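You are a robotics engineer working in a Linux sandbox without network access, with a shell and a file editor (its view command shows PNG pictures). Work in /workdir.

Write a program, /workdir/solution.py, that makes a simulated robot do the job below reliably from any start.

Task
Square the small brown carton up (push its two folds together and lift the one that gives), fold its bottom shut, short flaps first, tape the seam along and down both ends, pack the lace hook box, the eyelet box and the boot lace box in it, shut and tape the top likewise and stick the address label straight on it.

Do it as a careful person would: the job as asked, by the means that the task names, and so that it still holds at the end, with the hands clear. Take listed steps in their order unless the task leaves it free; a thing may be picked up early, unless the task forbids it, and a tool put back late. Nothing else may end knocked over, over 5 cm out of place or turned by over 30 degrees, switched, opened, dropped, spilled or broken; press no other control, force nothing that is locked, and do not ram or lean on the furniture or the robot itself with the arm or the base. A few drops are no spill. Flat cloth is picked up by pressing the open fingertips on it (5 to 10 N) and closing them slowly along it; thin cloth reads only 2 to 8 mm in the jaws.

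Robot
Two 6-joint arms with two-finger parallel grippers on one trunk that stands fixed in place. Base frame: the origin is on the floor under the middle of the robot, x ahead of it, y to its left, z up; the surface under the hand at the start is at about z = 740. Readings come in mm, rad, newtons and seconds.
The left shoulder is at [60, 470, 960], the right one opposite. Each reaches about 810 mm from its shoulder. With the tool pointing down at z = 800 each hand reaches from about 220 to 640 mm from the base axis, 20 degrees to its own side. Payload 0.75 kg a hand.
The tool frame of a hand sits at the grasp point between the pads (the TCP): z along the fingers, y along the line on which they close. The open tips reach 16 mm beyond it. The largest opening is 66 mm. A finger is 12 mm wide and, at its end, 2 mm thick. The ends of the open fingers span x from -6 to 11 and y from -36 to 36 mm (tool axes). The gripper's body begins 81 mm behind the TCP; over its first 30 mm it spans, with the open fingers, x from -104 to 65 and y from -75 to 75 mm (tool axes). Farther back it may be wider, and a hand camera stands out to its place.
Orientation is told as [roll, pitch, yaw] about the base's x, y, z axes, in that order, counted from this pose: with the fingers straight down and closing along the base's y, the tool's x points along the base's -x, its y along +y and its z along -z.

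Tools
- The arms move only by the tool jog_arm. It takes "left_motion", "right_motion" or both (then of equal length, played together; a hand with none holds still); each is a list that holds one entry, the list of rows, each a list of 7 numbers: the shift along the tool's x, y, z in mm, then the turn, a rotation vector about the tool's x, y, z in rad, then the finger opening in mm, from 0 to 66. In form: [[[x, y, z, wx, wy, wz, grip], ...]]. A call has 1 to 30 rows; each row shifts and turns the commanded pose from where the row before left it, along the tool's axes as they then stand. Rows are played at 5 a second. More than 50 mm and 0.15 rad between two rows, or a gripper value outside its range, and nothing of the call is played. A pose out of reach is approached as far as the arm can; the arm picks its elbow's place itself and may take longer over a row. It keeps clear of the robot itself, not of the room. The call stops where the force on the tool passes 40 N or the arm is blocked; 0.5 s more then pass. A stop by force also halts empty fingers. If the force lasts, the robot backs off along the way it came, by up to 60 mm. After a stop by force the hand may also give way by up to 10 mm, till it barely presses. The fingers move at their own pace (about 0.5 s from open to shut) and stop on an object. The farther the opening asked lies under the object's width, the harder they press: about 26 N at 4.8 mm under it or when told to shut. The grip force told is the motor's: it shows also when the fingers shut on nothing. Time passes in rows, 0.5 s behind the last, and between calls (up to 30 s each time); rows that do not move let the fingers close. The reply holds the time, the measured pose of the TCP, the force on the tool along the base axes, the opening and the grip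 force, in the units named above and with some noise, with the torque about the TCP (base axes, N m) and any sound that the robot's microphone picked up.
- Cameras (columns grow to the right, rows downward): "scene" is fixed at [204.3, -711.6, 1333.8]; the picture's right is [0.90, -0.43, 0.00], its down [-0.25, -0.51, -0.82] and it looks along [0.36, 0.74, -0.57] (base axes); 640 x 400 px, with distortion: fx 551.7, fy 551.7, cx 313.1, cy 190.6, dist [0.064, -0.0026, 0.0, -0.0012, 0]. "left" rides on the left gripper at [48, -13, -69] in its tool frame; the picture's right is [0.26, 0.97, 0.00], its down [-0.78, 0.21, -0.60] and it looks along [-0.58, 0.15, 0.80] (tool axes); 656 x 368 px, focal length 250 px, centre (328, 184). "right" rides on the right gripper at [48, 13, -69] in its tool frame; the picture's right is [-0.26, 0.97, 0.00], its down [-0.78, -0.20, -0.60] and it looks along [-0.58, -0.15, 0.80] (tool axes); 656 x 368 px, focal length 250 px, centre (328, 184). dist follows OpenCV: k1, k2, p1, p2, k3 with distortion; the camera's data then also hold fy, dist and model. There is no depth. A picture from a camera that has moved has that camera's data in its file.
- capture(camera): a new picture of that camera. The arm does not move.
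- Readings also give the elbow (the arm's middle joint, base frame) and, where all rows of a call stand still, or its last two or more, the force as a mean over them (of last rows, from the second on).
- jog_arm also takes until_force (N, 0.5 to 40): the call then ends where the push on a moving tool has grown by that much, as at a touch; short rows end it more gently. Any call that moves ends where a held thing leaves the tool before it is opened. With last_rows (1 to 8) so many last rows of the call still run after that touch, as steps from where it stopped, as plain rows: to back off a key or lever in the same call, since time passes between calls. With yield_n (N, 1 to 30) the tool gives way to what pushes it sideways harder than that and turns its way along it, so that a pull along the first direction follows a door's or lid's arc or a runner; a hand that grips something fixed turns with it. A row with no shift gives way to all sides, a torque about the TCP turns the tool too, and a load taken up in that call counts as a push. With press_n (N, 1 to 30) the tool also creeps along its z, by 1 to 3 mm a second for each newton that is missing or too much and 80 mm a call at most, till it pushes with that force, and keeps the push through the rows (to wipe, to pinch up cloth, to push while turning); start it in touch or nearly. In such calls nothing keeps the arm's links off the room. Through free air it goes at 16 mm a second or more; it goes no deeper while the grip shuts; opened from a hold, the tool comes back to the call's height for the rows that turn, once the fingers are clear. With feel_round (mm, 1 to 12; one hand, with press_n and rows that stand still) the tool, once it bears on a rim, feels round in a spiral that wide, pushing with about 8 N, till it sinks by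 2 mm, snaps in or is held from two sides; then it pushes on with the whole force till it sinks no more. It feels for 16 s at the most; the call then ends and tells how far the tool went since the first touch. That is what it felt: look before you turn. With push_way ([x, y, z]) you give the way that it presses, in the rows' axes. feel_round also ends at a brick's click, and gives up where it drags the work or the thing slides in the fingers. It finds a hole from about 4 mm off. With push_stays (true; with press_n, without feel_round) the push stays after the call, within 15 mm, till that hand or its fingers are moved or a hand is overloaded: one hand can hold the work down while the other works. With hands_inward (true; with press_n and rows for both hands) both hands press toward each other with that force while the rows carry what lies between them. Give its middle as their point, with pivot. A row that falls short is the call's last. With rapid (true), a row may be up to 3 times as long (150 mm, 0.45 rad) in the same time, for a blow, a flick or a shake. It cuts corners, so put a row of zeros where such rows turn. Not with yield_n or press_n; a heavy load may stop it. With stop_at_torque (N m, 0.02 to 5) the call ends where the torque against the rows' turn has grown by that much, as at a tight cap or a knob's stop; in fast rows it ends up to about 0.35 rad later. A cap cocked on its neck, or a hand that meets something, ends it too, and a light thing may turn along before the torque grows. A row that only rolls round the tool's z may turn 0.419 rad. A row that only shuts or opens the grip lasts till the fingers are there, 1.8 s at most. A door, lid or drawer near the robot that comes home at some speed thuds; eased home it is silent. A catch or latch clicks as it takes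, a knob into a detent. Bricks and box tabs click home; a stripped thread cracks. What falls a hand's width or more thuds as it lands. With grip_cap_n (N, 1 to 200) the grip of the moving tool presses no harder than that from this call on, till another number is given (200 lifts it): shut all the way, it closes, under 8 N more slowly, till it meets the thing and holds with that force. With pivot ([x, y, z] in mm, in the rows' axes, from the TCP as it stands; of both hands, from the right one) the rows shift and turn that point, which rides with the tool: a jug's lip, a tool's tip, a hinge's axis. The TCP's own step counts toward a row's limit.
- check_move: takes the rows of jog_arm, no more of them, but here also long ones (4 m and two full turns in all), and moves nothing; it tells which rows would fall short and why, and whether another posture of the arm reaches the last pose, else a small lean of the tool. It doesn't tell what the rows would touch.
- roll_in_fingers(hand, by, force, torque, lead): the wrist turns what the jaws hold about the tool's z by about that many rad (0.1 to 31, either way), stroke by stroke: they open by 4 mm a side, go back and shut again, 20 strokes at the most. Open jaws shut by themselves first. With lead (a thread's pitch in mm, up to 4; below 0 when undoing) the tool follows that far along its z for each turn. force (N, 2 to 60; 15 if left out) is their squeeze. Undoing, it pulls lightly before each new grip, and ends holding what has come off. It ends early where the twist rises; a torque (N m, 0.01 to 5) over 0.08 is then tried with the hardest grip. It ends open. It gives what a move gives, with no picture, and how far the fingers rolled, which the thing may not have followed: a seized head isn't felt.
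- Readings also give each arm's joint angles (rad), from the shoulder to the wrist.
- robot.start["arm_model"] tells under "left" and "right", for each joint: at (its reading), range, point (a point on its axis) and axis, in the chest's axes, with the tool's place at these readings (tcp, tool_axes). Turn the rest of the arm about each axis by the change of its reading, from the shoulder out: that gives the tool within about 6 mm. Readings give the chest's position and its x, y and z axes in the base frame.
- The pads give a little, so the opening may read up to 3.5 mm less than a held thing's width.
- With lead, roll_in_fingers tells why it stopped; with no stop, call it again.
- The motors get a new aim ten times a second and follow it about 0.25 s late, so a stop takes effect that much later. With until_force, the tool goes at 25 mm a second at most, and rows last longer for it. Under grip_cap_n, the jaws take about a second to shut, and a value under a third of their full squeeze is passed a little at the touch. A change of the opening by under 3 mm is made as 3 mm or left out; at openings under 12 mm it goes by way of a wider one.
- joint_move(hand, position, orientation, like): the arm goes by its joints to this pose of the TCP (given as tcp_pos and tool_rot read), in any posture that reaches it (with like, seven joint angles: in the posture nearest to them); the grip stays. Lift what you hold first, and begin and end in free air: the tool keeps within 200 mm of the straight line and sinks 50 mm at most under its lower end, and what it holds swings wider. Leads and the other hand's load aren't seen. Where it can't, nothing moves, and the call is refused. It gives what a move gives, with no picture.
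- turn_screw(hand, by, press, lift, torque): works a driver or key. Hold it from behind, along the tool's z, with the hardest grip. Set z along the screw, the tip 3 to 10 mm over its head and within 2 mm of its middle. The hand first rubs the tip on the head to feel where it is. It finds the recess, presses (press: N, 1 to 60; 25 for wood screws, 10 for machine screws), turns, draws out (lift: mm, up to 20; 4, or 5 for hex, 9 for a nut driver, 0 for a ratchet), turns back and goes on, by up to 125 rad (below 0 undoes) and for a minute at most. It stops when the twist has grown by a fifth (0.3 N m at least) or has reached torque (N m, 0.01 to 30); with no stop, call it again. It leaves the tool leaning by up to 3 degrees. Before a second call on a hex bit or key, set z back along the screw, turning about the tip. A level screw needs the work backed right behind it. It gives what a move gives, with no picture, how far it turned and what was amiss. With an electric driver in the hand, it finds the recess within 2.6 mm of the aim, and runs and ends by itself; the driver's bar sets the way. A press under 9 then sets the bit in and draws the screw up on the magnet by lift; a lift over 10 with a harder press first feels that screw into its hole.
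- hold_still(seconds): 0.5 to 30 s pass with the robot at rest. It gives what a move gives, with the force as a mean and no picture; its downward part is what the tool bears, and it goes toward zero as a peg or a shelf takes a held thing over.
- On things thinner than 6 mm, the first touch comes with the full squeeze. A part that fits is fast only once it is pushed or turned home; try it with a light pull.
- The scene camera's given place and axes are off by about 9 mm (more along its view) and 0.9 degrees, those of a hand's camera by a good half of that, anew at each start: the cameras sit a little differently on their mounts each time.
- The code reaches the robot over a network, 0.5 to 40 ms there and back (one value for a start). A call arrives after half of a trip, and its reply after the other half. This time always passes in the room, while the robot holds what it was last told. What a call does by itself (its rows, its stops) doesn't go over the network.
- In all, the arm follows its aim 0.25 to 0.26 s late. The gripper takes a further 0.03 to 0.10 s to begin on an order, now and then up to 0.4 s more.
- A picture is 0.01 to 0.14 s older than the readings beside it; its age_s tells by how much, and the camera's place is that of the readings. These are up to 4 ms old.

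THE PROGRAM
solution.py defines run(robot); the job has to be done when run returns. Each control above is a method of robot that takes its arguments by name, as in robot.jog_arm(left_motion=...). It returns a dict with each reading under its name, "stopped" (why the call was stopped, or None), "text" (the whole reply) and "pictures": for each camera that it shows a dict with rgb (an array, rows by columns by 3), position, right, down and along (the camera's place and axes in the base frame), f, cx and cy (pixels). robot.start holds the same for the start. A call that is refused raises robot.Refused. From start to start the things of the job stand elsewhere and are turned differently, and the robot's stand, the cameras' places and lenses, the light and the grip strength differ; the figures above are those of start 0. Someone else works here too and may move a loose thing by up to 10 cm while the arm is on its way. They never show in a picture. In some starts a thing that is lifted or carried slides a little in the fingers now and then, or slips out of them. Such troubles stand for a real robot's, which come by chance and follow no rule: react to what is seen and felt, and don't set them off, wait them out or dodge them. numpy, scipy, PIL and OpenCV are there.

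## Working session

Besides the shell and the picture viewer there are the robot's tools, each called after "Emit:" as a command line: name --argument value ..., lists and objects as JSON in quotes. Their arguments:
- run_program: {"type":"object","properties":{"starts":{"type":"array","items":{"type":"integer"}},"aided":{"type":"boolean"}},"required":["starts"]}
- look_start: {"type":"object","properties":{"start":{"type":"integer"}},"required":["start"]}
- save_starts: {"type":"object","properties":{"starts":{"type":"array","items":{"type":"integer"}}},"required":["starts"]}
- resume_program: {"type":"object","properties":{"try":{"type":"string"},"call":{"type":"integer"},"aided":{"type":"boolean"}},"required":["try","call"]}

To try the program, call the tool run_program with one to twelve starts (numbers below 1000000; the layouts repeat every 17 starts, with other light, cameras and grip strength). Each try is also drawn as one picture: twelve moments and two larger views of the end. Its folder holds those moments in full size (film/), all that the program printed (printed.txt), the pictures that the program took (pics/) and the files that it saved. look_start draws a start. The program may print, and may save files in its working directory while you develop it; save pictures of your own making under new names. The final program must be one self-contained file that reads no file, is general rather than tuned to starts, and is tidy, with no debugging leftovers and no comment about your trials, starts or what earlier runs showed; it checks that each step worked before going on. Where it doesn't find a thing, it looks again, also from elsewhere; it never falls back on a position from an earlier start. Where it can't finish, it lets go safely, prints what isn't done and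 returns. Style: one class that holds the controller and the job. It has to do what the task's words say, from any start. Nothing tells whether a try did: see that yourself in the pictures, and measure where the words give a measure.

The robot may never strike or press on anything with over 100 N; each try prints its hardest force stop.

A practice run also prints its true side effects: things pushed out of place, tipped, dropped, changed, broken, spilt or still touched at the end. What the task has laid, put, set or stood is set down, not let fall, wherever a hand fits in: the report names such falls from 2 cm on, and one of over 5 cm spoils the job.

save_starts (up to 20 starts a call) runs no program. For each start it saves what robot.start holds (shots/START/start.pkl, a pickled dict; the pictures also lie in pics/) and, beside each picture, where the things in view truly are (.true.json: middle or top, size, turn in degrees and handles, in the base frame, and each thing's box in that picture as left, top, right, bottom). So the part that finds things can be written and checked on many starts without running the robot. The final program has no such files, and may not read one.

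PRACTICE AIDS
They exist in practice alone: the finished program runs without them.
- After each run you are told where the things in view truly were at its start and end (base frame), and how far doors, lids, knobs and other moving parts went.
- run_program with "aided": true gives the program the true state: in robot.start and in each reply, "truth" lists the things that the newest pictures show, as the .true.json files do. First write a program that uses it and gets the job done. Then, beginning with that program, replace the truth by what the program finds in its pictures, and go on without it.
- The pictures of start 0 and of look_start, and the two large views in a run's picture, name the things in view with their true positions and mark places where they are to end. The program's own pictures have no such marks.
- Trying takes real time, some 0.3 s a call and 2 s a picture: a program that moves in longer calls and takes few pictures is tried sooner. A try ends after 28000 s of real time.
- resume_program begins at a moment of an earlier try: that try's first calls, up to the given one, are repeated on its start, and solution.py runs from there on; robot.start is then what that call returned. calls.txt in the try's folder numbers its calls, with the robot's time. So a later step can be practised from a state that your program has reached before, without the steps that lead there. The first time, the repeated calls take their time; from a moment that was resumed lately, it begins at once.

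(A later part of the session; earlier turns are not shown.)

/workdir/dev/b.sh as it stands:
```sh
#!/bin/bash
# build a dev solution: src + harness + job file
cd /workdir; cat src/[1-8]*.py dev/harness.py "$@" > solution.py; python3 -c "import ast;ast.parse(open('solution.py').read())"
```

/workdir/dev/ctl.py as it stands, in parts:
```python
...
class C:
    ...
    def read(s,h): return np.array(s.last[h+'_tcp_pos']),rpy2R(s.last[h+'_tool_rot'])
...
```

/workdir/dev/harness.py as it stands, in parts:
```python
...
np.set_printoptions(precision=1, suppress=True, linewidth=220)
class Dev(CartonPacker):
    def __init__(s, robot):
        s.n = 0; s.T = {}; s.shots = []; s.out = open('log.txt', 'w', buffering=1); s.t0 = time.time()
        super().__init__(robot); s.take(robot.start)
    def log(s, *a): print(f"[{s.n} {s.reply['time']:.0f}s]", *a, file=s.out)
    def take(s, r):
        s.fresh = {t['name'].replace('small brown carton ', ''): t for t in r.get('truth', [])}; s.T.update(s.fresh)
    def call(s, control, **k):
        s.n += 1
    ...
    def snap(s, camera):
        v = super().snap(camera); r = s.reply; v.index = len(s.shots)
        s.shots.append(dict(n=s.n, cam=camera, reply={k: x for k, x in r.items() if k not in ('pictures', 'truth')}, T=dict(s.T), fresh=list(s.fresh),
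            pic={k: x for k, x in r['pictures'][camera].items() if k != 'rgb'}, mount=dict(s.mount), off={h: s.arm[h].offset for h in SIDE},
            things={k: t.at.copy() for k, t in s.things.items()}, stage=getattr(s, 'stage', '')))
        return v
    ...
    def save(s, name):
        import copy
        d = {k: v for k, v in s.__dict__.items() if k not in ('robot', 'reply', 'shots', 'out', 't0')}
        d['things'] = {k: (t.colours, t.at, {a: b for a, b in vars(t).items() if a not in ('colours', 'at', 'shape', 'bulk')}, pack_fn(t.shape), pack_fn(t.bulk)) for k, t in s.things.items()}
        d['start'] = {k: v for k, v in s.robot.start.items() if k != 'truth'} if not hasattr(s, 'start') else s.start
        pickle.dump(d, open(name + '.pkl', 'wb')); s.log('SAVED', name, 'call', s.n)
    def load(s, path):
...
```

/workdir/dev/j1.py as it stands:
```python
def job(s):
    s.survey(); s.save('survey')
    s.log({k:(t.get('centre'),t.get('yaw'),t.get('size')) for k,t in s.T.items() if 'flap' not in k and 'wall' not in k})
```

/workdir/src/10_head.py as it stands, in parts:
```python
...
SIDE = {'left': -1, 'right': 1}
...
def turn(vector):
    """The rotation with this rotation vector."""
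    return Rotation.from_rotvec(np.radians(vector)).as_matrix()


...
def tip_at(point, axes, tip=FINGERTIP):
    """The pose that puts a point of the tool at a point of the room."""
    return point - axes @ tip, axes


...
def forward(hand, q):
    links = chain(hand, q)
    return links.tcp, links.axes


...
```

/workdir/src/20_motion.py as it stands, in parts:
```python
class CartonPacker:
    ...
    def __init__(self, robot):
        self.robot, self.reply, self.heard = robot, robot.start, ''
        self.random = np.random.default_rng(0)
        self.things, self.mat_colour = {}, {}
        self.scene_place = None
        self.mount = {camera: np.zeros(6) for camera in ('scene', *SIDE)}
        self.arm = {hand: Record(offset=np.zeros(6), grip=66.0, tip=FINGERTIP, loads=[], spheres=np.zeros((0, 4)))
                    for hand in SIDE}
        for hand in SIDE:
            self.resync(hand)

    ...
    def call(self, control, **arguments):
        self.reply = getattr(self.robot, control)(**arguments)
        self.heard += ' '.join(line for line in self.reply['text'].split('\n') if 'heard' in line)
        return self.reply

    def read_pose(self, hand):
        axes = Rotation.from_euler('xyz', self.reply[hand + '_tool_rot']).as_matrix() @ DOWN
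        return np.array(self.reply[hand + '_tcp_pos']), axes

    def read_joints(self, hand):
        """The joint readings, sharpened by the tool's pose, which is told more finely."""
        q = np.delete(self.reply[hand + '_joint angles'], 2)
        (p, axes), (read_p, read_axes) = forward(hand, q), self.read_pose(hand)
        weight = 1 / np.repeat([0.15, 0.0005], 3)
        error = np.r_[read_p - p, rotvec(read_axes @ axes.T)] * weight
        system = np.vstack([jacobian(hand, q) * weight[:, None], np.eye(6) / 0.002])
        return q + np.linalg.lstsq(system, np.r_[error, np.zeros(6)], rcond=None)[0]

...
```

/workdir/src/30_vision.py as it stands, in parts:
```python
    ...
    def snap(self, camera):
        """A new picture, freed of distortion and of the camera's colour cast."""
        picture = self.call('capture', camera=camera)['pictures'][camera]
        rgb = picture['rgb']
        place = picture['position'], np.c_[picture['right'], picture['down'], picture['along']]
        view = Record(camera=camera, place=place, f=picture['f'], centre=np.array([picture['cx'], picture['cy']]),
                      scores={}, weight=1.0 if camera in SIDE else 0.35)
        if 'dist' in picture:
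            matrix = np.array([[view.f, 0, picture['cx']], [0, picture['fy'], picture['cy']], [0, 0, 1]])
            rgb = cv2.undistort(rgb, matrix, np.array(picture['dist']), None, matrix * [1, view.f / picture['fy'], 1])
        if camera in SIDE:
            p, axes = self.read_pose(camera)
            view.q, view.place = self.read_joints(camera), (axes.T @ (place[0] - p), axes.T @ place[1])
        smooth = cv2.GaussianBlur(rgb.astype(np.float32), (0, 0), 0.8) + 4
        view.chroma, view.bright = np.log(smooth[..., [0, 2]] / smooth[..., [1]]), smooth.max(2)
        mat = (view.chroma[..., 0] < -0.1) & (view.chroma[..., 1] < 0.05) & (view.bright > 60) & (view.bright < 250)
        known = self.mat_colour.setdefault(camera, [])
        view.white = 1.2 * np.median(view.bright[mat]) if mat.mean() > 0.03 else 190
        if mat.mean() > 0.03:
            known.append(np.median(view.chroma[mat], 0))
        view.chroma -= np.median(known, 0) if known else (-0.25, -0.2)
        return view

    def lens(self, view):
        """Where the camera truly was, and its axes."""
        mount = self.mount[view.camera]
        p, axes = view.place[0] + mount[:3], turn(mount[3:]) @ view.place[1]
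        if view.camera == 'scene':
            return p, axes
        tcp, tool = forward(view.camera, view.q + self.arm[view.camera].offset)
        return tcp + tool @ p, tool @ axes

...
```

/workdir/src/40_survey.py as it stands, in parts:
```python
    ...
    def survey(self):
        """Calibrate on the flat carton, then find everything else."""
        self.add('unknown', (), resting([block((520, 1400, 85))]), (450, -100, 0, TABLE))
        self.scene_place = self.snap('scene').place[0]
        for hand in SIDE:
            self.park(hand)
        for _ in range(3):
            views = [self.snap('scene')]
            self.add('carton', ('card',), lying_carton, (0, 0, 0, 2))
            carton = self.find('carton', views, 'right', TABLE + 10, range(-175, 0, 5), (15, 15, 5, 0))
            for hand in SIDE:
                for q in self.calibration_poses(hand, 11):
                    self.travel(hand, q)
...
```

Emit:
run_program --starts '[0,1,3,6,9,16]' --aided true

```text
start 0: the program crashed; ended at 9 s after 6 calls; force stops 0; side effects: none; picture: runs/061_start0/film.png
truly, at the start (base frame, mm): small brown carton middle [475.0, -49.0, 742.0], turned -81.0 degrees; lace hook box middle [338.0, 154.0, 766.0], turned 86.0 degrees; small brown carton inside top [431.0, -57.0, 813.0], turned -81.0 degrees; eyelet box middle [344.0, 241.0, 765.0], turned 86.0 degrees; boot lace box middle [351.0, 325.0, 764.0], turned 86.0 degrees; address label middle [514.0, 203.0, 815.0], turned -82.0 degrees; small brown carton left bottom flap middle [389.0, -33.0, 748.0], turned to 0.0 degrees (shut 90.0, open 0.0); label feeder middle [539.0, 206.0, 777.0], turned -82.0 degrees; small brown carton front bottom flap middle [390.0, -63.0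, 742.0], turned to 0.0 degrees (shut 90.0, open 0.0); goods board middle [344.0, 239.0, 744.0], turned 86.0 degrees; small brown carton left wall middle [470.0, -20.0, 748.0], turned to 2.0 degrees (shut 90.0, open 0.0); small brown carton back bottom flap middle [413.0, -202.0, 751.0], turned to 0.0 degrees (shut 90.0, open 0.0); small brown carton right bottom flap middle [421.0, -231.0, 744.0], turned to -0.0 degrees (shut 90.0, open 0.0); small brown carton back wall middle [498.0, -187.0, 751.0], turned to 178.0 degrees (shut 90.0, open 0.0); small brown carton left top flap middle [552.0, -6.0, 748.0], turned to 0.0 degrees (shut 90.0, open 0.0); small brown carton front top flap middle [560.0, -35.0, 742.0], turned to 0.0 degrees (shut 90.0, open 0.0)
truly, at the end (base frame, mm): small brown carton middle [475.0, -49.0, 742.0], turned -81.0 degrees; lace hook box middle [338.0, 154.0, 766.0], turned 86.0 degrees; small brown carton inside top [431.0, -57.0, 813.0], turned -81.0 degrees; eyelet box middle [344.0, 241.0, 765.0], turned 86.0 degrees; boot lace box middle [351.0, 325.0, 764.0], turned 86.0 degrees; address label middle [514.0, 203.0, 815.0], turned -82.0 degrees; red tape gun middle [494.0, -461.0, 769.0], turned 18.0 degrees; edge fence middle [543.0, 602.0, 769.0], turned -180.0 degrees; small brown carton right bottom flap middle [421.0, -231.0, 744.0], turned to -0.0 degrees (shut 90.0, open 0.0); striker plate middle [543.0, 664.0, 765.0], turned -180.0 degrees; small brown carton back bottom flap middle [413.0, -202.0, 751.0], turned to 0.0 degrees (shut 90.0, open 0.0); goods board middle [344.0, 239.0, 744.0], turned 86.0 degrees
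truly, parts that move: small brown carton left bottom flap turns from 90 (shut) to 0 (open) degrees: 0 at the start, 0 to 0 on the way, 0 at the end; small brown carton front bottom flap turns from 90 (shut) to 0 (open) degrees: 0 at the start, 0 to 0 on the way, 0 at the end; small brown carton left wall turns from 90 (shut) to 0 (open) degrees: 2 at the start, 2 to 2 on the way, 2 at the end; small brown carton back bottom flap turns from 90 (shut) to 0 (open) degrees: 0 at the start, 0 to 0 on the way, 0 at the end; small brown carton right bottom flap turns from 90 (shut) to 0 (open) degrees: -0 at the start, -0 to -0 on the way, -0 at the end; small brown carton back wall turns from 90 (shut) to 0 (open) degrees: 178 at the start, 178 to 178 on the way, 178 at the end; small brown carton left top flap turns from 90 (shut) to 0 (open) degrees: 0 at the start, 0 to 0 on the way, 0 at the end; small brown carton front top flap turns from 90 (shut) to 0 (open) degrees: 0 at the start, 0 to 0 on the way, 0 at the end
Traceback (most recent call last):
  File "solution.py", line 904, in run
    try: job(s)
         ~~~^^^
  File "solution.py", line 908, in job
    s.survey(); s.save('survey')
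    ~~~~~~~~^^
  File "solution.py", line 815, in survey
    carton = self.find('carton', views, 'right', TABLE + 10, range(-175, 0, 5), (15, 15, 5, 0))
  File "solution.py", line 796, in find
    thing.at, support = self.measure(views, thing, spread)
                        ~~~~~~~~~~~~^^^^^^^^^^^^^^^^^^^^^^
  File "solution.py", line 866, in measure
    s.log('  measure', s.name_of(thing), [v.index for v in views], 'from', thing.at, 'to', at, f'sup {sup:.2f}', s.true_of(thing)); return at, sup
    ~~~~~^^^^^^^^^^^^^^^^^^^^^^^^^^^^^^^^^^^^^^^^^^^^^^^^^^^^^^^^^^^^^^^^^^^^^^^^^^^^^^^^^^^^^^^^^^^^^^^^^^^^^^^^^^^^^^^^^^^^^^^^^
  File "solution.py", line 848, in log
    def log(s, *a): print(f"[{s.n} {s.reply['time']:.0f}s]", *a, file=s.out)
                                    ~~~~~~~^^^^^^^^
KeyError: 'time'

During handling of the above exception, another exception occurred:

Traceback (most recent call last):
  File "solution.py", line 905, in run
    except Exception: s.log('EXC', traceback.format_exc()[-1500:]); print('EXC', traceback.format_exc()[-200:])
                      ~~~~~^^^^^^^^^^^^^^^^^^^^^^^^^^^^^^^^^^^^^^^
  File "solution.py", line 848, in log
    def log(s, *a): print(f"[{s.n} {s.reply['time']:.0f}s]", *a, file=s.out)
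                                    ~~~~~~~^^^^^^^^
KeyError: 'time'

During handling of the above exception, another exception occurred:

Traceback (most recent call last):
  File "solution.py", line 906, in run
    finally: s.log('END real', round(time.time() - s.t0)); s.dump()
             ~~~~~^^^^^^^^^^^^^^^^^^^^^^^^^^^^^^^^^^^^^^^
  File "solution.py", line 848, in log
    def log(s, *a): print(f"[{s.n} {s.reply['time']:.0f}s]", *a, file=s.out)
                                    ~~~~~~~^^^^^^^^
KeyError: 'time'

start 1: the program crashed; ended at 8 s after 6 calls; force stops 0; side effects: none; picture: runs/061_start1/film.png
truly, at the start (base frame, mm): small brown carton middle [367.0, -154.0, 742.0], turned -81.0 degrees; lace hook box middle [353.0, 270.0, 766.0], turned -95.0 degrees; small brown carton inside top [322.0, -161.0, 813.0], turned -81.0 degrees; eyelet box middle [346.0, 183.0, 765.0], turned -95.0 degrees; boot lace box middle [338.0, 99.0, 764.0], turned -95.0 degrees; address label middle [506.0, 170.0, 815.0], turned -81.0 degrees; goods board middle [346.0, 185.0, 744.0], turned -95.0 degrees; label feeder middle [531.0, 174.0, 777.0], turned -81.0 degrees; small brown carton left bottom flap middle [280.0, -137.0, 748.0], turned to 0.0 degrees (shut 90.0, open 0.0); small brown carton front bottom flap middle [281.0, -167.0, 742.0], turned to 0.0 degrees (shut 90.0, open 0.0); small brown carton left wall middle [362.0, -124.0, 748.0], turned to 2.0 degrees (shut 90.0, open 0.0); small brown carton back bottom flap middle [302.0, -306.0, 751.0], turned to 0.0 degrees (shut 90.0, open 0.0); small brown carton back wall middle [388.0, -292.0, 751.0], turned to 178.0 degrees (shut 90.0, open 0.0); small brown carton left top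 flap middle [443.0, -112.0, 748.0], turned to 0.0 degrees (shut 90.0, open 0.0); small brown carton front top flap middle [452.0, -141.0, 742.0], turned to 0.0 degrees (shut 90.0, open 0.0); small brown carton back top flap middle [473.0, -279.0, 751.0], turned to 0.0 degrees (shut 90.0, open 0.0)
truly, at the end (base frame, mm): small brown carton middle [367.0, -154.0, 742.0], turned -81.0 degrees; lace hook box middle [353.0, 270.0, 766.0], turned -95.0 degrees; small brown carton inside top [322.0, -161.0, 813.0], turned -81.0 degrees; eyelet box middle [346.0, 183.0, 765.0], turned -95.0 degrees; boot lace box middle [338.0, 99.0, 764.0], turned -95.0 degrees; address label middle [506.0, 170.0, 815.0], turned -81.0 degrees; red tape gun middle [461.0, -486.0, 769.0], turned 11.0 degrees; small brown carton back wall middle [388.0, -292.0, 751.0], turned to 178.0 degrees (shut 90.0, open 0.0); small brown carton back bottom flap middle [302.0, -306.0, 751.0], turned to 0.0 degrees (shut 90.0, open 0.0); small brown carton back top flap middle [473.0, -279.0, 751.0], turned to 0.0 degrees (shut 90.0, open 0.0); striker plate middle [543.0, 664.0, 765.0], turned -180.0 degrees; plate board middle [543.0, 668.0, 750.0], turned -90.0 degrees
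truly, parts that move: small brown carton left bottom flap turns from 90 (shut) to 0 (open) degrees: 0 at the start, 0 to 0 on the way, 0 at the end; small brown carton front bottom flap turns from 90 (shut) to 0 (open) degrees: 0 at the start, 0 to 0 on the way, 0 at the end; small brown carton left wall turns from 90 (shut) to 0 (open) degrees: 2 at the start, 2 to 2 on the way, 2 at the end; small brown carton back bottom flap turns from 90 (shut) to 0 (open) degrees: 0 at the start, 0 to 0 on the way, 0 at the end; small brown carton back wall turns from 90 (shut) to 0 (open) degrees: 178 at the start, 178 to 178 on the way, 178 at the end; small brown carton left top flap turns from 90 (shut) to 0 (open) degrees: 0 at the start, 0 to 0 on the way, 0 at the end; small brown carton front top flap turns from 90 (shut) to 0 (open) degrees: 0 at the start, 0 to 0 on the way, 0 at the end; small brown carton back top flap turns from 90 (shut) to 0 (open) degrees: 0 at the start, 0 to 0 on the way, 0 at the end
Traceback (most recent call last):
  File "solution.py", line 904, in run
    try: job(s)
         ~~~^^^
  File "solution.py", line 908, in job
    s.survey(); s.save('survey')
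    ~~~~~~~~^^
  File "solution.py", line 815, in survey
    carton = self.find('carton', views, 'right', TABLE + 10, range(-175, 0, 5), (15, 15, 5, 0))
  File "solution.py", line 796, in find
    thing.at, support = self.measure(views, thing, spread)
                        ~~~~~~~~~~~~^^^^^^^^^^^^^^^^^^^^^^
  File "solution.py", line 866, in measure
    s.log('  measure', s.name_of(thing), [v.index for v in views], 'from', thing.at, 'to', at, f'sup {sup:.2f}', s.true_of(thing)); return at, sup
    ~~~~~^^^^^^^^^^^^^^^^^^^^^^^^^^^^^^^^^^^^^^^^^^^^^^^^^^^^^^^^^^^^^^^^^^^^^^^^^^^^^^^^^^^^^^^^^^^^^^^^^^^^^^^^^^^^^^^^^^^^^^^^^
  File "solution.py", line 848, in log
    def log(s, *a): print(f"[{s.n} {s.reply['time']:.0f}s]", *a, file=s.out)
                                    ~~~~~~~^^^^^^^^
KeyError: 'time'

During handling of the above exception, another exception occurred:

Traceback (most recent call last):
  File "solution.py", line 905, in run
    except Exception: s.log('EXC', traceback.format_exc()[-1500:]); print('EXC', traceback.format_exc()[-200:])
                      ~~~~~^^^^^^^^^^^^^^^^^^^^^^^^^^^^^^^^^^^^^^^
  File "solution.py", line 848, in log
    def log(s, *a): print(f"[{s.n} {s.reply['time']:.0f}s]", *a, file=s.out)
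                                    ~~~~~~~^^^^^^^^
KeyError: 'time'

During handling of the above exception, another exception occurred:

Traceback (most recent call last):
  File "solution.py", line 906, in run
    finally: s.log('END real', round(time.time() - s.t0)); s.dump()
             ~~~~~^^^^^^^^^^^^^^^^^^^^^^^^^^^^^^^^^^^^^^^
  File "solution.py", line 848, in log
    def log(s, *a): print(f"[{s.n} {s.reply['time']:.0f}s]", *a, file=s.out)
                                    ~~~~~~~^^^^^^^^
KeyError: 'time'

start 3: the program crashed; ended at 9 s after 6 calls; force stops 0; side effects: none; picture: runs/061_start3/film.png
truly, at the start (base frame, mm): small brown carton middle [440.0, -278.0, 742.0], turned -76.0 degrees; lace hook box middle [321.0, 122.0, 766.0], turned 88.0 degrees; small brown carton inside top [397.0, -289.0, 813.0], turned -76.0 degrees; eyelet box middle [324.0, 209.0, 765.0], turned 88.0 degrees; boot lace box middle [326.0, 293.0, 764.0], turned 88.0 degrees; address label middle [532.0, 33.0, 815.0], turned -90.0 degrees; small brown carton left bottom flap middle [353.0, -269.0, 748.0], turned to 0.0 degrees (shut 90.0, open 0.0); small brown carton front bottom flap middle [356.0, -299.0, 742.0], turned to 0.0 degrees (shut 90.0, open 0.0); small brown carton left wall middle [433.0, -249.0, 748.0], turned to 2.0 degrees (shut 90.0, open 0.0); goods board middle [324.0, 207.0, 744.0], turned 88.0 degrees; small brown carton back bottom flap middle [389.0, -435.0, 751.0], turned to 0.0 degrees (shut 90.0, open 0.0); small brown carton back wall middle [473.0, -414.0, 751.0], turned to 178.0 degrees (shut 90.0, open 0.0); small brown carton right bottom flap middle [400.0, -463.0, 744.0], turned to -0.0 degrees (shut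 90.0, open 0.0); label feeder middle [558.0, 33.0, 777.0], turned -90.0 degrees; small brown carton left top flap middle [513.0, -230.0, 748.0], turned to 0.0 degrees (shut 90.0, open 0.0); small brown carton right wall middle [480.0, -444.0, 744.0], turned to 2.0 degrees (shut 90.0, open 0.0)
truly, at the end (base frame, mm): small brown carton middle [440.0, -278.0, 742.0], turned -76.0 degrees; lace hook box middle [321.0, 122.0, 766.0], turned 88.0 degrees; small brown carton inside top [397.0, -289.0, 813.0], turned -76.0 degrees; eyelet box middle [324.0, 209.0, 765.0], turned 88.0 degrees; boot lace box middle [326.0, 293.0, 764.0], turned 88.0 degrees; address label middle [532.0, 33.0, 815.0], turned -90.0 degrees; edge fence middle [543.0, 502.0, 769.0], turned -180.0 degrees; striker plate middle [543.0, 564.0, 765.0], turned -180.0 degrees; small brown carton right bottom flap middle [400.0, -463.0, 744.0], turned to -0.0 degrees (shut 90.0, open 0.0); small brown carton back bottom flap middle [389.0, -435.0, 751.0], turned to 0.0 degrees (shut 90.0, open 0.0); red tape gun middle [447.0, -604.0, 769.0], turned 14.0 degrees; plate board middle [543.0, 568.0, 750.0], turned -90.0 degrees
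truly, parts that move: small brown carton left bottom flap turns from 90 (shut) to 0 (open) degrees: 0 at the start, 0 to 0 on the way, 0 at the end; small brown carton front bottom flap turns from 90 (shut) to 0 (open) degrees: 0 at the start, 0 to 0 on the way, 0 at the end; small brown carton left wall turns from 90 (shut) to 0 (open) degrees: 2 at the start, 2 to 2 on the way, 2 at the end; small brown carton back bottom flap turns from 90 (shut) to 0 (open) degrees: 0 at the start, 0 to 0 on the way, 0 at the end; small brown carton back wall turns from 90 (shut) to 0 (open) degrees: 178 at the start, 178 to 178 on the way, 178 at the end; small brown carton right bottom flap turns from 90 (shut) to 0 (open) degrees: -0 at the start, -0 to -0 on the way, -0 at the end; small brown carton left top flap turns from 90 (shut) to 0 (open) degrees: 0 at the start, 0 to 0 on the way, 0 at the end; small brown carton right wall turns from 90 (shut) to 0 (open) degrees: 2 at the start, 2 to 2 on the way, 2 at the end
Traceback (most recent call last):
  File "solution.py", line 904, in run
    try: job(s)
         ~~~^^^
  File "solution.py", line 908, in job
    s.survey(); s.save('survey')
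    ~~~~~~~~^^
  File "solution.py", line 815, in survey
    carton = self.find('carton', views, 'right', TABLE + 10, range(-175, 0, 5), (15, 15, 5, 0))
  File "solution.py", line 796, in find
    thing.at, support = self.measure(views, thing, spread)
                        ~~~~~~~~~~~~^^^^^^^^^^^^^^^^^^^^^^
  File "solution.py", line 866, in measure
    s.log('  measure', s.name_of(thing), [v.index for v in views], 'from', thing.at, 'to', at, f'sup {sup:.2f}', s.true_of(thing)); return at, sup
    ~~~~~^^^^^^^^^^^^^^^^^^^^^^^^^^^^^^^^^^^^^^^^^^^^^^^^^^^^^^^^^^^^^^^^^^^^^^^^^^^^^^^^^^^^^^^^^^^^^^^^^^^^^^^^^^^^^^^^^^^^^^^^^
  File "solution.py", line 848, in log
    def log(s, *a): print(f"[{s.n} {s.reply['time']:.0f}s]", *a, file=s.out)
                                    ~~~~~~~^^^^^^^^
KeyError: 'time'

During handling of the above exception, another exception occurred:

Traceback (most recent call last):
  File "solution.py", line 905, in run
    except Exception: s.log('EXC', traceback.format_exc()[-1500:]); print('EXC', traceback.format_exc()[-200:])
                      ~~~~~^^^^^^^^^^^^^^^^^^^^^^^^^^^^^^^^^^^^^^^
  File "solution.py", line 848, in log
    def log(s, *a): print(f"[{s.n} {s.reply['time']:.0f}s]", *a, file=s.out)
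                                    ~~~~~~~^^^^^^^^
KeyError: 'time'

During handling of the above exception, another exception occurred:

Traceback (most recent call last):
  File "solution.py", line 906, in run
    finally: s.log('END real', round(time.time() - s.t0)); s.dump()
             ~~~~~^^^^^^^^^^^^^^^^^^^^^^^^^^^^^^^^^^^^^^^
  File "solution.py", line 848, in log
    def log(s, *a): print(f"[{s.n} {s.reply['time']:.0f}s]", *a, file=s.out)
                                    ~~~~~~~^^^^^^^^
KeyError: 'time'

start 6: the program crashed; ended at 9 s after 6 calls; force stops 0; side effects: none; picture: runs/061_start6/film.png
truly, at the start (base frame, mm): small brown carton middle [361.0, -193.0, 742.0], turned -65.0 degrees; lace hook box middle [379.0, 367.0, 766.0], turned -85.0 degrees; small brown carton inside top [320.0, -212.0, 813.0], turned -65.0 degrees; eyelet box middle [386.0, 280.0, 765.0], turned -85.0 degrees; boot lace box middle [393.0, 196.0, 764.0], turned -85.0 degrees; address label middle [534.0, 168.0, 815.0], turned -88.0 degrees; goods board middle [386.0, 282.0, 744.0], turned -85.0 degrees; label feeder middle [560.0, 169.0, 777.0], turned -88.0 degrees; small brown carton left wall middle [348.0, -166.0, 748.0], turned to 2.0 degrees (shut 90.0, open 0.0); small brown carton left bottom flap middle [273.0, -201.0, 748.0], turned to 0.0 degrees (shut 90.0, open 0.0); small brown carton front bottom flap middle [282.0, -230.0, 742.0], turned to 0.0 degrees (shut 90.0, open 0.0); small brown carton left top flap middle [423.0, -131.0, 748.0], turned to 0.0 degrees (shut 90.0, open 0.0); small brown carton front top flap middle [439.0, -157.0, 742.0], turned to 0.0 degrees (shut 90.0, open 0.0); small brown carton back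 wall middle [419.0, -320.0, 751.0], turned to 178.0 degrees (shut 90.0, open 0.0); small brown carton back bottom flap middle [341.0, -357.0, 751.0], turned to 0.0 degrees (shut 90.0, open 0.0); small brown carton back top flap middle [498.0, -284.0, 751.0], turned to 0.0 degrees (shut 90.0, open 0.0)
truly, at the end (base frame, mm): small brown carton middle [361.0, -193.0, 742.0], turned -65.0 degrees; lace hook box middle [379.0, 367.0, 766.0], turned -85.0 degrees; small brown carton inside top [320.0, -212.0, 813.0], turned -65.0 degrees; eyelet box middle [386.0, 280.0, 765.0], turned -85.0 degrees; boot lace box middle [393.0, 196.0, 764.0], turned -85.0 degrees; address label middle [534.0, 168.0, 815.0], turned -88.0 degrees; red tape gun middle [474.0, -525.0, 769.0], turned -26.0 degrees; edge fence middle [543.0, 602.0, 769.0], turned -180.0 degrees; goods board middle [386.0, 282.0, 744.0], turned -85.0 degrees; orange t-shirt middle [456.0, -848.0, 784.0], its own corners (two of the hem, then the upper outer ends) [[550.0, -839.0, 744.0], [446.0, -867.0, 742.0], [537.0, -719.0, 752.0], [525.0, -907.0, 741.0]], the middle of its top edge [346.0, -815.0, 744.0], 12% lying open; striker plate middle [543.0, 664.0, 765.0], turned -180.0 degrees; small brown carton back bottom flap middle [341.0, -357.0, 751.0], turned to 0.0 degrees (shut 90.0, open 0.0)
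truly, parts that move: small brown carton left wall turns from 90 (shut) to 0 (open) degrees: 2 at the start, 2 to 2 on the way, 2 at the end; small brown carton left bottom flap turns from 90 (shut) to 0 (open) degrees: 0 at the start, 0 to 0 on the way, 0 at the end; small brown carton front bottom flap turns from 90 (shut) to 0 (open) degrees: 0 at the start, 0 to 0 on the way, 0 at the end; small brown carton left top flap turns from 90 (shut) to 0 (open) degrees: 0 at the start, 0 to 0 on the way, 0 at the end; small brown carton front top flap turns from 90 (shut) to 0 (open) degrees: 0 at the start, 0 to 0 on the way, 0 at the end; small brown carton back wall turns from 90 (shut) to 0 (open) degrees: 178 at the start, 178 to 178 on the way, 178 at the end; small brown carton back bottom flap turns from 90 (shut) to 0 (open) degrees: 0 at the start, 0 to 0 on the way, 0 at the end; small brown carton back top flap turns from 90 (shut) to 0 (open) degrees: 0 at the start, 0 to 0 on the way, 0 at the end
Traceback (most recent call last):
  File "solution.py", line 904, in run
    try: job(s)
         ~~~^^^
  File "solution.py", line 908, in job
    s.survey(); s.save('survey')
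    ~~~~~~~~^^
  File "solution.py", line 815, in survey
    carton = self.find('carton', views, 'right', TABLE + 10, range(-175, 0, 5), (15, 15, 5, 0))
  File "solution.py", line 796, in find
    thing.at, support = self.measure(views, thing, spread)
                        ~~~~~~~~~~~~^^^^^^^^^^^^^^^^^^^^^^
  File "solution.py", line 866, in measure
    s.log('  measure', s.name_of(thing), [v.index for v in views], 'from', thing.at, 'to', at, f'sup {sup:.2f}', s.true_of(thing)); return at, sup
    ~~~~~^^^^^^^^^^^^^^^^^^^^^^^^^^^^^^^^^^^^^^^^^^^^^^^^^^^^^^^^^^^^^^^^^^^^^^^^^^^^^^^^^^^^^^^^^^^^^^^^^^^^^^^^^^^^^^^^^^^^^^^^^
  File "solution.py", line 848, in log
    def log(s, *a): print(f"[{s.n} {s.reply['time']:.0f}s]", *a, file=s.out)
                                    ~~~~~~~^^^^^^^^
KeyError: 'time'

During handling of the above exception, another exception occurred:

Traceback (most recent call last):
  File "solution.py", line 905, in run
    except Exception: s.log('EXC', traceback.format_exc()[-1500:]); print('EXC', traceback.format_exc()[-200:])
                      ~~~~~^^^^^^^^^^^^^^^^^^^^^^^^^^^^^^^^^^^^^^^
  File "solution.py", line 848, in log
    def log(s, *a): print(f"[{s.n} {s.reply['time']:.0f}s]", *a, file=s.out)
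                                    ~~~~~~~^^^^^^^^
KeyError: 'time'

During handling of the above exception, another exception occurred:

Traceback (most recent call last):
  File "solution.py", line 906, in run
    finally: s.log('END real', round(time.time() - s.t0)); s.dump()
             ~~~~~^^^^^^^^^^^^^^^^^^^^^^^^^^^^^^^^^^^^^^^
  File "solution.py", line 848, in log
    def log(s, *a): print(f"[{s.n} {s.reply['time']:.0f}s]", *a, file=s.out)
                                    ~~~~~~~^^^^^^^^
KeyError: 'time'

start 9: the program crashed; ended at 10 s after 6 calls; force stops 0; side effects: none; picture: runs/061_start9/film.png
truly, at the start (base frame, mm): small brown carton middle [448.0, -231.0, 742.0], turned -125.0 degrees; lace hook box middle [329.0, 137.0, 766.0], turned 91.0 degrees; small brown carton inside top [411.0, -205.0, 813.0], turned -125.0 degrees; eyelet box middle [327.0, 224.0, 765.0], turned 91.0 degrees; boot lace box middle [324.0, 308.0, 764.0], turned 91.0 degrees; address label middle [521.0, 169.0, 815.0], turned -110.0 degrees; goods board middle [327.0, 222.0, 744.0], turned 91.0 degrees; label feeder middle [545.0, 160.0, 777.0], turned -110.0 degrees; small brown carton left bottom flap middle [397.0, -159.0, 748.0], turned to 0.0 degrees (shut 90.0, open 0.0); small brown carton front bottom flap middle [377.0, -181.0, 742.0], turned to 0.0 degrees (shut 90.0, open 0.0); small brown carton left wall middle [465.0, -206.0, 748.0], turned to 2.0 degrees (shut 90.0, open 0.0); small brown carton back bottom flap middle [297.0, -296.0, 751.0], turned to 0.0 degrees (shut 90.0, open 0.0); small brown carton back wall middle [368.0, -346.0, 751.0], turned to 178.0 degrees (shut 90.0, open 0.0); small brown carton left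 top flap middle [533.0, -253.0, 748.0], turned to 0.0 degrees (shut 90.0, open 0.0); small brown carton right wall middle [350.0, -370.0, 744.0], turned to 2.0 degrees (shut 90.0, open 0.0); small brown carton front top flap middle [519.0, -280.0, 742.0], turned to 0.0 degrees (shut 90.0, open 0.0)
truly, at the end (base frame, mm): small brown carton middle [448.0, -231.0, 742.0], turned -125.0 degrees; lace hook box middle [329.0, 137.0, 766.0], turned 91.0 degrees; small brown carton inside top [411.0, -205.0, 813.0], turned -125.0 degrees; eyelet box middle [327.0, 224.0, 765.0], turned 91.0 degrees; boot lace box middle [324.0, 308.0, 764.0], turned 91.0 degrees; address label middle [521.0, 169.0, 815.0], turned -110.0 degrees; edge fence middle [543.0, 552.0, 769.0], turned -180.0 degrees; small brown carton right wall middle [350.0, -370.0, 744.0], turned to 2.0 degrees (shut 90.0, open 0.0); striker plate middle [543.0, 614.0, 765.0], turned -180.0 degrees; small brown carton back wall middle [368.0, -346.0, 751.0], turned to 178.0 degrees (shut 90.0, open 0.0); plate board middle [543.0, 618.0, 750.0], turned -90.0 degrees; small brown carton back bottom flap middle [297.0, -296.0, 751.0], turned to 0.0 degrees (shut 90.0, open 0.0); small brown carton back top flap middle [439.0, -395.0, 751.0], turned to 0.0 degrees (shut 90.0, open 0.0); red tape gun middle [497.0, -546.0, 769.0], turned -19.0 degrees; goods board middle [327.0, 222.0, 744.0], turned 91.0 degrees
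truly, parts that move: small brown carton left bottom flap turns from 90 (shut) to 0 (open) degrees: 0 at the start, 0 to 0 on the way, 0 at the end; small brown carton front bottom flap turns from 90 (shut) to 0 (open) degrees: 0 at the start, 0 to 0 on the way, 0 at the end; small brown carton left wall turns from 90 (shut) to 0 (open) degrees: 2 at the start, 2 to 2 on the way, 2 at the end; small brown carton back bottom flap turns from 90 (shut) to 0 (open) degrees: 0 at the start, 0 to 0 on the way, 0 at the end; small brown carton back wall turns from 90 (shut) to 0 (open) degrees: 178 at the start, 178 to 178 on the way, 178 at the end; small brown carton left top flap turns from 90 (shut) to 0 (open) degrees: 0 at the start, 0 to 0 on the way, 0 at the end; small brown carton right wall turns from 90 (shut) to 0 (open) degrees: 2 at the start, 2 to 2 on the way, 2 at the end; small brown carton front top flap turns from 90 (shut) to 0 (open) degrees: 0 at the start, 0 to 0 on the way, 0 at the end
Traceback (most recent call last):
  File "solution.py", line 904, in run
    try: job(s)
         ~~~^^^
  File "solution.py", line 908, in job
    s.survey(); s.save('survey')
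    ~~~~~~~~^^
  File "solution.py", line 815, in survey
    carton = self.find('carton', views, 'right', TABLE + 10, range(-175, 0, 5), (15, 15, 5, 0))
  File "solution.py", line 796, in find
    thing.at, support = self.measure(views, thing, spread)
                        ~~~~~~~~~~~~^^^^^^^^^^^^^^^^^^^^^^
  File "solution.py", line 866, in measure
    s.log('  measure', s.name_of(thing), [v.index for v in views], 'from', thing.at, 'to', at, f'sup {sup:.2f}', s.true_of(thing)); return at, sup
    ~~~~~^^^^^^^^^^^^^^^^^^^^^^^^^^^^^^^^^^^^^^^^^^^^^^^^^^^^^^^^^^^^^^^^^^^^^^^^^^^^^^^^^^^^^^^^^^^^^^^^^^^^^^^^^^^^^^^^^^^^^^^^^
  File "solution.py", line 848, in log
    def log(s, *a): print(f"[{s.n} {s.reply['time']:.0f}s]", *a, file=s.out)
                                    ~~~~~~~^^^^^^^^
KeyError: 'time'

During handling of the above exception, another exception occurred:

Traceback (most recent call last):
  File "solution.py", line 905, in run
    except Exception: s.log('EXC', traceback.format_exc()[-1500:]); print('EXC', traceback.format_exc()[-200:])
                      ~~~~~^^^^^^^^^^^^^^^^^^^^^^^^^^^^^^^^^^^^^^^
  File "solution.py", line 848, in log
    def log(s, *a): print(f"[{s.n} {s.reply['time']:.0f}s]", *a, file=s.out)
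                                    ~~~~~~~^^^^^^^^
KeyError: 'time'

During handling of the above exception, another exception occurred:

Traceback (most recent call last):
  File "solution.py", line 906, in run
    finally: s.log('END real', round(time.time() - s.t0)); s.dump()
             ~~~~~^^^^^^^^^^^^^^^^^^^^^^^^^^^^^^^^^^^^^^^
  File "solution.py", line 848, in log
    def log(s, *a): print(f"[{s.n} {s.reply['time']:.0f}s]", *a, file=s.out)
                                    ~~~~~~~^^^^^^^^
KeyError: 'time'

start 16: the program crashed; ended at 9 s after 6 calls; force stops 0; side effects: none; picture: runs/061_start16/film.png
truly, at the start (base frame, mm): small brown carton middle [407.0, -247.0, 742.0], turned -100.0 degrees; lace hook box middle [366.0, 99.0, 766.0], turned -77.0 degrees; small brown carton inside top [363.0, -239.0, 813.0], turned -100.0 degrees; eyelet box middle [385.0, 14.0, 765.0], turned -77.0 degrees; boot lace box middle [404.0, -68.0, 764.0], turned -77.0 degrees; address label middle [534.0, 87.0, 815.0], turned -91.0 degrees; small brown carton back wall middle [382.0, -384.0, 751.0], turned to 178.0 degrees (shut 90.0, open 0.0); small brown carton back top flap middle [467.0, -400.0, 751.0], turned to 0.0 degrees (shut 90.0, open 0.0); small brown carton right wall middle [376.0, -414.0, 744.0], turned to 2.0 degrees (shut 90.0, open 0.0); small brown carton right top flap middle [457.0, -429.0, 744.0], turned to -0.0 degrees (shut 90.0, open 0.0); goods board middle [385.0, 16.0, 744.0], turned -77.0 degrees; small brown carton front top flap middle [492.0, -262.0, 742.0], turned to 0.0 degrees (shut 90.0, open 0.0); small brown carton left wall middle [412.0, -217.0, 748.0], turned to 2.0 degrees (shut 90.0, open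 0.0); small brown carton back bottom flap middle [297.0, -369.0, 751.0], turned to 0.0 degrees (shut 90.0, open 0.0); small brown carton left top flap middle [493.0, -232.0, 748.0], turned to 0.0 degrees (shut 90.0, open 0.0); small brown carton right bottom flap middle [295.0, -399.0, 744.0], turned to -0.0 degrees (shut 90.0, open 0.0)
truly, at the end (base frame, mm): small brown carton middle [407.0, -247.0, 742.0], turned -100.0 degrees; lace hook box middle [366.0, 99.0, 766.0], turned -77.0 degrees; small brown carton inside top [363.0, -239.0, 813.0], turned -100.0 degrees; eyelet box middle [385.0, 14.0, 765.0], turned -77.0 degrees; boot lace box middle [404.0, -68.0, 764.0], turned -77.0 degrees; address label middle [534.0, 87.0, 815.0], turned -91.0 degrees; small brown carton right bottom flap middle [295.0, -399.0, 744.0], turned to -0.0 degrees (shut 90.0, open 0.0); small brown carton back bottom flap middle [297.0, -369.0, 751.0], turned to 0.0 degrees (shut 90.0, open 0.0); small brown carton right wall middle [376.0, -414.0, 744.0], turned to 2.0 degrees (shut 90.0, open 0.0); small brown carton back wall middle [382.0, -384.0, 751.0], turned to 178.0 degrees (shut 90.0, open 0.0); small brown carton right top flap middle [457.0, -429.0, 744.0], turned to -0.0 degrees (shut 90.0, open 0.0); edge fence middle [543.0, 502.0, 769.0], turned -180.0 degrees; small brown carton back top flap middle [467.0, -400.0, 751.0], turned to 0.0 degrees (shut 90.0, open 0.0); red tape gun middle [452.0, -581.0, 769.0], turned -11.0 degrees; striker plate middle [543.0, 564.0, 765.0], turned -180.0 degrees; small brown carton front bottom flap middle [322.0, -231.0, 742.0], turned to 0.0 degrees (shut 90.0, open 0.0)
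truly, parts that move: small brown carton back wall turns from 90 (shut) to 0 (open) degrees: 178 at the start, 178 to 178 on the way, 178 at the end; small brown carton back top flap turns from 90 (shut) to 0 (open) degrees: 0 at the start, 0 to 0 on the way, 0 at the end; small brown carton right wall turns from 90 (shut) to 0 (open) degrees: 2 at the start, 2 to 2 on the way, 2 at the end; small brown carton right top flap turns from 90 (shut) to 0 (open) degrees: -0 at the start, -0 to -0 on the way, -0 at the end; small brown carton front top flap turns from 90 (shut) to 0 (open) degrees: 0 at the start, 0 to 0 on the way, 0 at the end; small brown carton left wall turns from 90 (shut) to 0 (open) degrees: 2 at the start, 2 to 2 on the way, 2 at the end; small brown carton back bottom flap turns from 90 (shut) to 0 (open) degrees: 0 at the start, 0 to 0 on the way, 0 at the end; small brown carton left top flap turns from 90 (shut) to 0 (open) degrees: 0 at the start, 0 to 0 on the way, 0 at the end
Traceback (most recent call last):
  File "solution.py", line 904, in run
    try: job(s)
         ~~~^^^
  File "solution.py", line 908, in job
    s.survey(); s.save('survey')
    ~~~~~~~~^^
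  File "solution.py", line 815, in survey
    carton = self.find('carton', views, 'right', TABLE + 10, range(-175, 0, 5), (15, 15, 5, 0))
  File "solution.py", line 796, in find
    thing.at, support = self.measure(views, thing, spread)
                        ~~~~~~~~~~~~^^^^^^^^^^^^^^^^^^^^^^
  File "solution.py", line 866, in measure
    s.log('  measure', s.name_of(thing), [v.index for v in views], 'from', thing.at, 'to', at, f'sup {sup:.2f}', s.true_of(thing)); return at, sup
    ~~~~~^^^^^^^^^^^^^^^^^^^^^^^^^^^^^^^^^^^^^^^^^^^^^^^^^^^^^^^^^^^^^^^^^^^^^^^^^^^^^^^^^^^^^^^^^^^^^^^^^^^^^^^^^^^^^^^^^^^^^^^^^
  File "solution.py", line 848, in log
    def log(s, *a): print(f"[{s.n} {s.reply['time']:.0f}s]", *a, file=s.out)
                                    ~~~~~~~^^^^^^^^
KeyError: 'time'

During handling of the above exception, another exception occurred:

Traceback (most recent call last):
  File "solution.py", line 905, in run
    except Exception: s.log('EXC', traceback.format_exc()[-1500:]); print('EXC', traceback.format_exc()[-200:])
                      ~~~~~^^^^^^^^^^^^^^^^^^^^^^^^^^^^^^^^^^^^^^^
  File "solution.py", line 848, in log
    def log(s, *a): print(f"[{s.n} {s.reply['time']:.0f}s]", *a, file=s.out)
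                                    ~~~~~~~^^^^^^^^
KeyError: 'time'

During handling of the above exception, another exception occurred:

Traceback (most recent call last):
  File "solution.py", line 906, in run
    finally: s.log('END real', round(time.time() - s.t0)); s.dump()
             ~~~~~^^^^^^^^^^^^^^^^^^^^^^^^^^^^^^^^^^^^^^^
  File "solution.py", line 848, in log
    def log(s, *a): print(f"[{s.n} {s.reply['time']:.0f}s]", *a, file=s.out)
                                    ~~~~~~~^^^^^^^^
KeyError: 'time'
```

```bash
cd /workdir; python3 - <<'E'
def sub(p,a,b):
    s=open(p).read(); assert a in s,(p,a); open(p,'w').write(s.replace(a,b))
p='src/20_motion.py'
sub(p,'''    def read_joints(self, hand):
        """The joint readings, sharpened by the tool's pose, which is told more finely."""''','''    def read_joints(self, hand, pose=None):
        """The joint readings, sharpened by the tool's pose, which is told more finely."""''')
sub(p,"forward(hand, q), self.read_pose(hand)","forward(hand, q), pose or self.read_pose(hand)")
sub(p,"        self.scene_place = None\n","        self.nominal = {}\n")
sub(p,"self.scene_place","self.nominal['scene'][0]")
p='src/30_vision.py'
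sub(p,"self.call('capture', camera=camera)['pictures'][camera]","self.robot.capture(camera=camera)['pictures'][camera]")
sub(p,"view = Record(camera=camera, place=place, f=picture['f'], centre=np.array([picture['cx'], picture['cy']]),\n                      scores={}, weight=1.0 if camera in SIDE else 0.35)","view = Record(camera=camera, f=picture['f'], centre=np.array([picture['cx'], picture['cy']]), scores={},\n                      weight=1.0 if camera in SIDE else 0.35)")
sub(p,'''        if camera in SIDE:
            p, axes = self.read_pose(camera)
            view.q, view.place = self.read_joints(camera), (axes.T @ (place[0] - p), axes.T @ place[1])
''','''        if camera in SIDE:
            p, axes = self.read_pose(camera)
            point, turned = self.nominal.setdefault(camera, (axes.T @ (place[0] - p), axes.T @ place[1]))
            view.q = self.read_joints(camera, tip_at(place[0], place[1] @ turned.T, point))
        self.nominal.setdefault(camera, place)
''')
sub(p,'''        mount = self.mount[view.camera]
        p, axes = view.place[0] + mount[:3], turn(mount[3:]) @ view.place[1]
''','''        mount, (p, axes) = self.mount[view.camera], self.nominal[view.camera]
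        p, axes = p + mount[:3], turn(mount[3:]) @ axes
''')
sub('src/40_survey.py',"        self.scene_place = self.snap('scene').place[0]\n","        for camera in self.mount:\n            self.snap(camera)\n")
p='dev/harness.py'
sub(p,"        super().__init__(robot); s.take(robot.start)","        super().__init__(Spy(robot, s)); s.take(robot.start)")
sub(p,"class Dev(CartonPacker):","""class Spy:
    def __init__(y, robot, s): y.r = robot; y.s = s
    def __getattr__(y, k): return getattr(y.r, k)
    def capture(y, camera):
        y.got = r = y.r.capture(camera=camera); y.s.n += 1; y.s.take(r); return r
class Dev(CartonPacker):""")
sub(p,"pic={k: x for k, x in r['pictures'][camera]","nominal=s.nominal, pic={k: x for k, x in s.robot.got['pictures'][camera]")
sub(p,"        d['start'] = {k: v for k, v in s.robot.start.items() if k != 'truth'} if not hasattr(s, 'start') else s.start\n","")
sub(p,"print('EXC', traceback.format_exc()[-200:])","print('EXC', traceback.format_exc()[-120:])")
E
dev/b.sh dev/j1.py
```

```text
(no output)
```

Emit:
run_program --starts '[3]' --aided true

```text
start 3: the program ran to its end; ended at 236 s after 95 calls; force stops 0; side effects: none; picture: runs/062_start3/film.png
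truly, at the start (base frame, mm): small brown carton middle [440.0, -278.0, 742.0], turned -76.0 degrees; lace hook box middle [321.0, 122.0, 766.0], turned 88.0 degrees; small brown carton inside top [397.0, -289.0, 813.0], turned -76.0 degrees; eyelet box middle [324.0, 209.0, 765.0], turned 88.0 degrees; boot lace box middle [326.0, 293.0, 764.0], turned 88.0 degrees; address label middle [532.0, 33.0, 815.0], turned -90.0 degrees; small brown carton left bottom flap middle [353.0, -269.0, 748.0], turned to 0.0 degrees (shut 90.0, open 0.0); small brown carton front bottom flap middle [356.0, -299.0, 742.0], turned to 0.0 degrees (shut 90.0, open 0.0); small brown carton left wall middle [433.0, -249.0, 748.0], turned to 2.0 degrees (shut 90.0, open 0.0); goods board middle [324.0, 207.0, 744.0], turned 88.0 degrees; small brown carton back bottom flap middle [389.0, -435.0, 751.0], turned to 0.0 degrees (shut 90.0, open 0.0); small brown carton back wall middle [473.0, -414.0, 751.0], turned to 178.0 degrees (shut 90.0, open 0.0); small brown carton right bottom flap middle [400.0, -463.0, 744.0], turned to -0.0 degrees (shut 90.0, open 0.0); label feeder middle [558.0, 33.0, 777.0], turned -90.0 degrees; small brown carton left top flap middle [513.0, -230.0, 748.0], turned to 0.0 degrees (shut 90.0, open 0.0); small brown carton right wall middle [480.0, -444.0, 744.0], turned to 2.0 degrees (shut 90.0, open 0.0)
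truly, at the end (base frame, mm): lace hook box middle [321.0, 122.0, 766.0], turned 88.0 degrees; small brown carton inside top [397.0, -289.0, 813.0], turned -76.0 degrees; eyelet box middle [324.0, 209.0, 765.0], turned 88.0 degrees; boot lace box middle [326.0, 293.0, 764.0], turned 88.0 degrees; address label middle [532.0, 33.0, 815.0], turned -90.0 degrees; small brown carton back wall middle [473.0, -414.0, 751.0], turned to 178.0 degrees (shut 90.0, open 0.0); small brown carton right wall middle [480.0, -444.0, 744.0], turned to 2.0 degrees (shut 90.0, open 0.0); small brown carton back bottom flap middle [389.0, -435.0, 751.0], turned to 0.0 degrees (shut 90.0, open 0.0); small brown carton right bottom flap middle [400.0, -463.0, 744.0], turned to -0.0 degrees (shut 90.0, open 0.0); red tape gun middle [447.0, -604.0, 769.0], turned 14.0 degrees; small brown carton back top flap middle [557.0, -394.0, 751.0], turned to 0.0 degrees (shut 90.0, open 0.0); goods board middle [324.0, 207.0, 744.0], turned 88.0 degrees; small brown carton right top flap middle [560.0, -424.0, 744.0], turned to -0.0 degrees (shut 90.0, open 0.0); label feeder middle [558.0, 33.0, 777.0], turned -90.0 degrees; small brown carton front bottom flap middle [356.0, -299.0, 742.0], turned to 0.0 degrees (shut 90.0, open 0.0); small brown carton left wall middle [433.0, -249.0, 748.0], turned to 2.0 degrees (shut 90.0, open 0.0)
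truly, parts that move: small brown carton left bottom flap turns from 90 (shut) to 0 (open) degrees: 0 at the start, 0 to 0 on the way, 0 at the end; small brown carton front bottom flap turns from 90 (shut) to 0 (open) degrees: 0 at the start, 0 to 0 on the way, 0 at the end; small brown carton left wall turns from 90 (shut) to 0 (open) degrees: 2 at the start, 2 to 2 on the way, 2 at the end; small brown carton back bottom flap turns from 90 (shut) to 0 (open) degrees: 0 at the start, 0 to 0 on the way, 0 at the end; small brown carton back wall turns from 90 (shut) to 0 (open) degrees: 178 at the start, 178 to 178 on the way, 178 at the end; small brown carton right bottom flap turns from 90 (shut) to 0 (open) degrees: -0 at the start, -0 to -0 on the way, -0 at the end; small brown carton left top flap turns from 90 (shut) to 0 (open) degrees: 0 at the start, 0 to 0 on the way, 0 at the end; small brown carton right wall turns from 90 (shut) to 0 (open) degrees: 2 at the start, 2 to 2 on the way, 2 at the end
```

```bash
cd /workdir; cut -c1-420 runs/062_start3/log.txt
```

```text
[8 9s]   measure ('card',) [3] from [ 430. -260.  -75.    2.] to [ 431.6 -259.2  -76.3    2. ] sup 0.71 TRUE [ 440. -278.  742.] -76.0 tilt 0 W 2.0 {}
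[67 190s]   measure carton [3] from [ 431.6 -259.2  -76.3    2. ] to [ 431.5 -259.5  -76.3    2. ] sup 0.72 TRUE [ 440. -278.  742.] -76.0 tilt 0 W 2.0 {}
[67 190s]   measure carton [26] from [ 431.6 -259.2  -76.3    2. ] to [ 431.6 -259.5  -76.4    2. ] sup 0.70 TRUE [ 440. -278.  742.] -76.0 tilt 0 W 2.0 {}
[67 190s] calibrate 0.90 [ 440.4 -279.6  -76.7    2. ] TRUE [ 440. -278.  742.] -76.0 tilt 0 W 2.0 {} {'left': array([ 1.5,  0.5, -0.6, -3.9, -0.7, -6.2]), 'right': array([ 0.5,  0.1,  0.4, -1.9, -1. , -2.3])} {'scene': array([ 2.9, -3.8, -3.6, -0.8, -0.2, -0.7]), 'left': array([5.3, 3.6, 4.6, 0.1, 0.2, 0.2]), 'right': array([ 2.8, -3.5, 10.7,  0. , -0.9, -0.1])}
[75 207s]   measure ('blue', 'white') [27, 28, 26] from [310. 110. -50. 749.] to [325.3 123.2  -2.7 749. ] sup 0.88 TRUE [321.0, 122.0, 766.0] 88.0 tilt 0
[75 207s]   measure ('yellow', 'white') [27, 28, 26] from [330. 125. -30. 749.] to [333.2 117.8   0.6 749. ] sup 0.84 TRUE [324.0, 209.0, 765.0] 88.0 tilt 0
[75 207s]   measure ('green', 'white') [27, 28, 26] from [545. 495.  10. 749.] to [555.2 526.   -0.4 749. ] sup 0.62 TRUE [326.0, 293.0, 764.0] 88.0 tilt 0
[75 207s]   measure board [27, 28] from [333.2 117.8   0.6 740. ] to [327.3 209.2  -1.7 740. ] sup 0.71 TRUE [324.0, 207.0, 744.0] 88.0 tilt 0
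[75 207s]   measure ('white',) [27, 28, 26] from [535.  30.   0. 815.] to [532.8  33.8  -0.5 815. ] sup 0.71 TRUE [532.0, 33.0, 815.0] -90.0 tilt 0
[75 207s]   measure ('red', 'amber') [29, 30, 26] from [ 450. -600.   10.  769.] to [ 450.7 -599.4   14.4  769. ] sup 0.45 TRUE [447.0, -604.0, 769.0] 14.0 tilt 0
[79 212s]   measure ('red', 'amber') [31, 32] from [ 450. -600.   10.  769.] to [ 451.2 -599.5   14.2  769. ] sup 0.49 TRUE [447.0, -604.0, 769.0] 14.0 tilt 0
[87 224s]   measure ('red', 'amber') [33, 34, 35, 36] from [ 450. -595.   10.  769.] to [ 450.6 -597.9   14.8  769. ] sup 0.51 TRUE [447.0, -604.0, 769.0] 14.0 tilt 0
[95 236s]   measure ('red', 'amber') [37, 38, 39, 40] from [ 445. -595.   10.  769.] to [ 451.3 -600.4   17.7  769. ] sup 0.55 TRUE [447.0, -604.0, 769.0] 14.0 tilt 0
[95 236s] SAVED survey call 95
[95 236s] {'small brown carton': ([440.0, -278.0, 742.0], -76.0, [200.0, 101.0, 4.0]), 'lace hook box': ([321.0, 122.0, 766.0], 88.0, [50.0, 80.0, 35.0]), 'inside': (None, -76.0, [188.0, 128.0]), 'eyelet box': ([324.0, 209.0, 765.0], 88.0, [50.0, 70.0, 32.0]), 'boot lace box': ([326.0, 293.0, 764.0], 88.0, [44.0, 115.0, 30.0]), 'address label': ([532.0, 33.0, 815.0], -90.0, [76.0, 114.0, 0.0]), 'goods board': ([324.0
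[95 236s] END real 213
```

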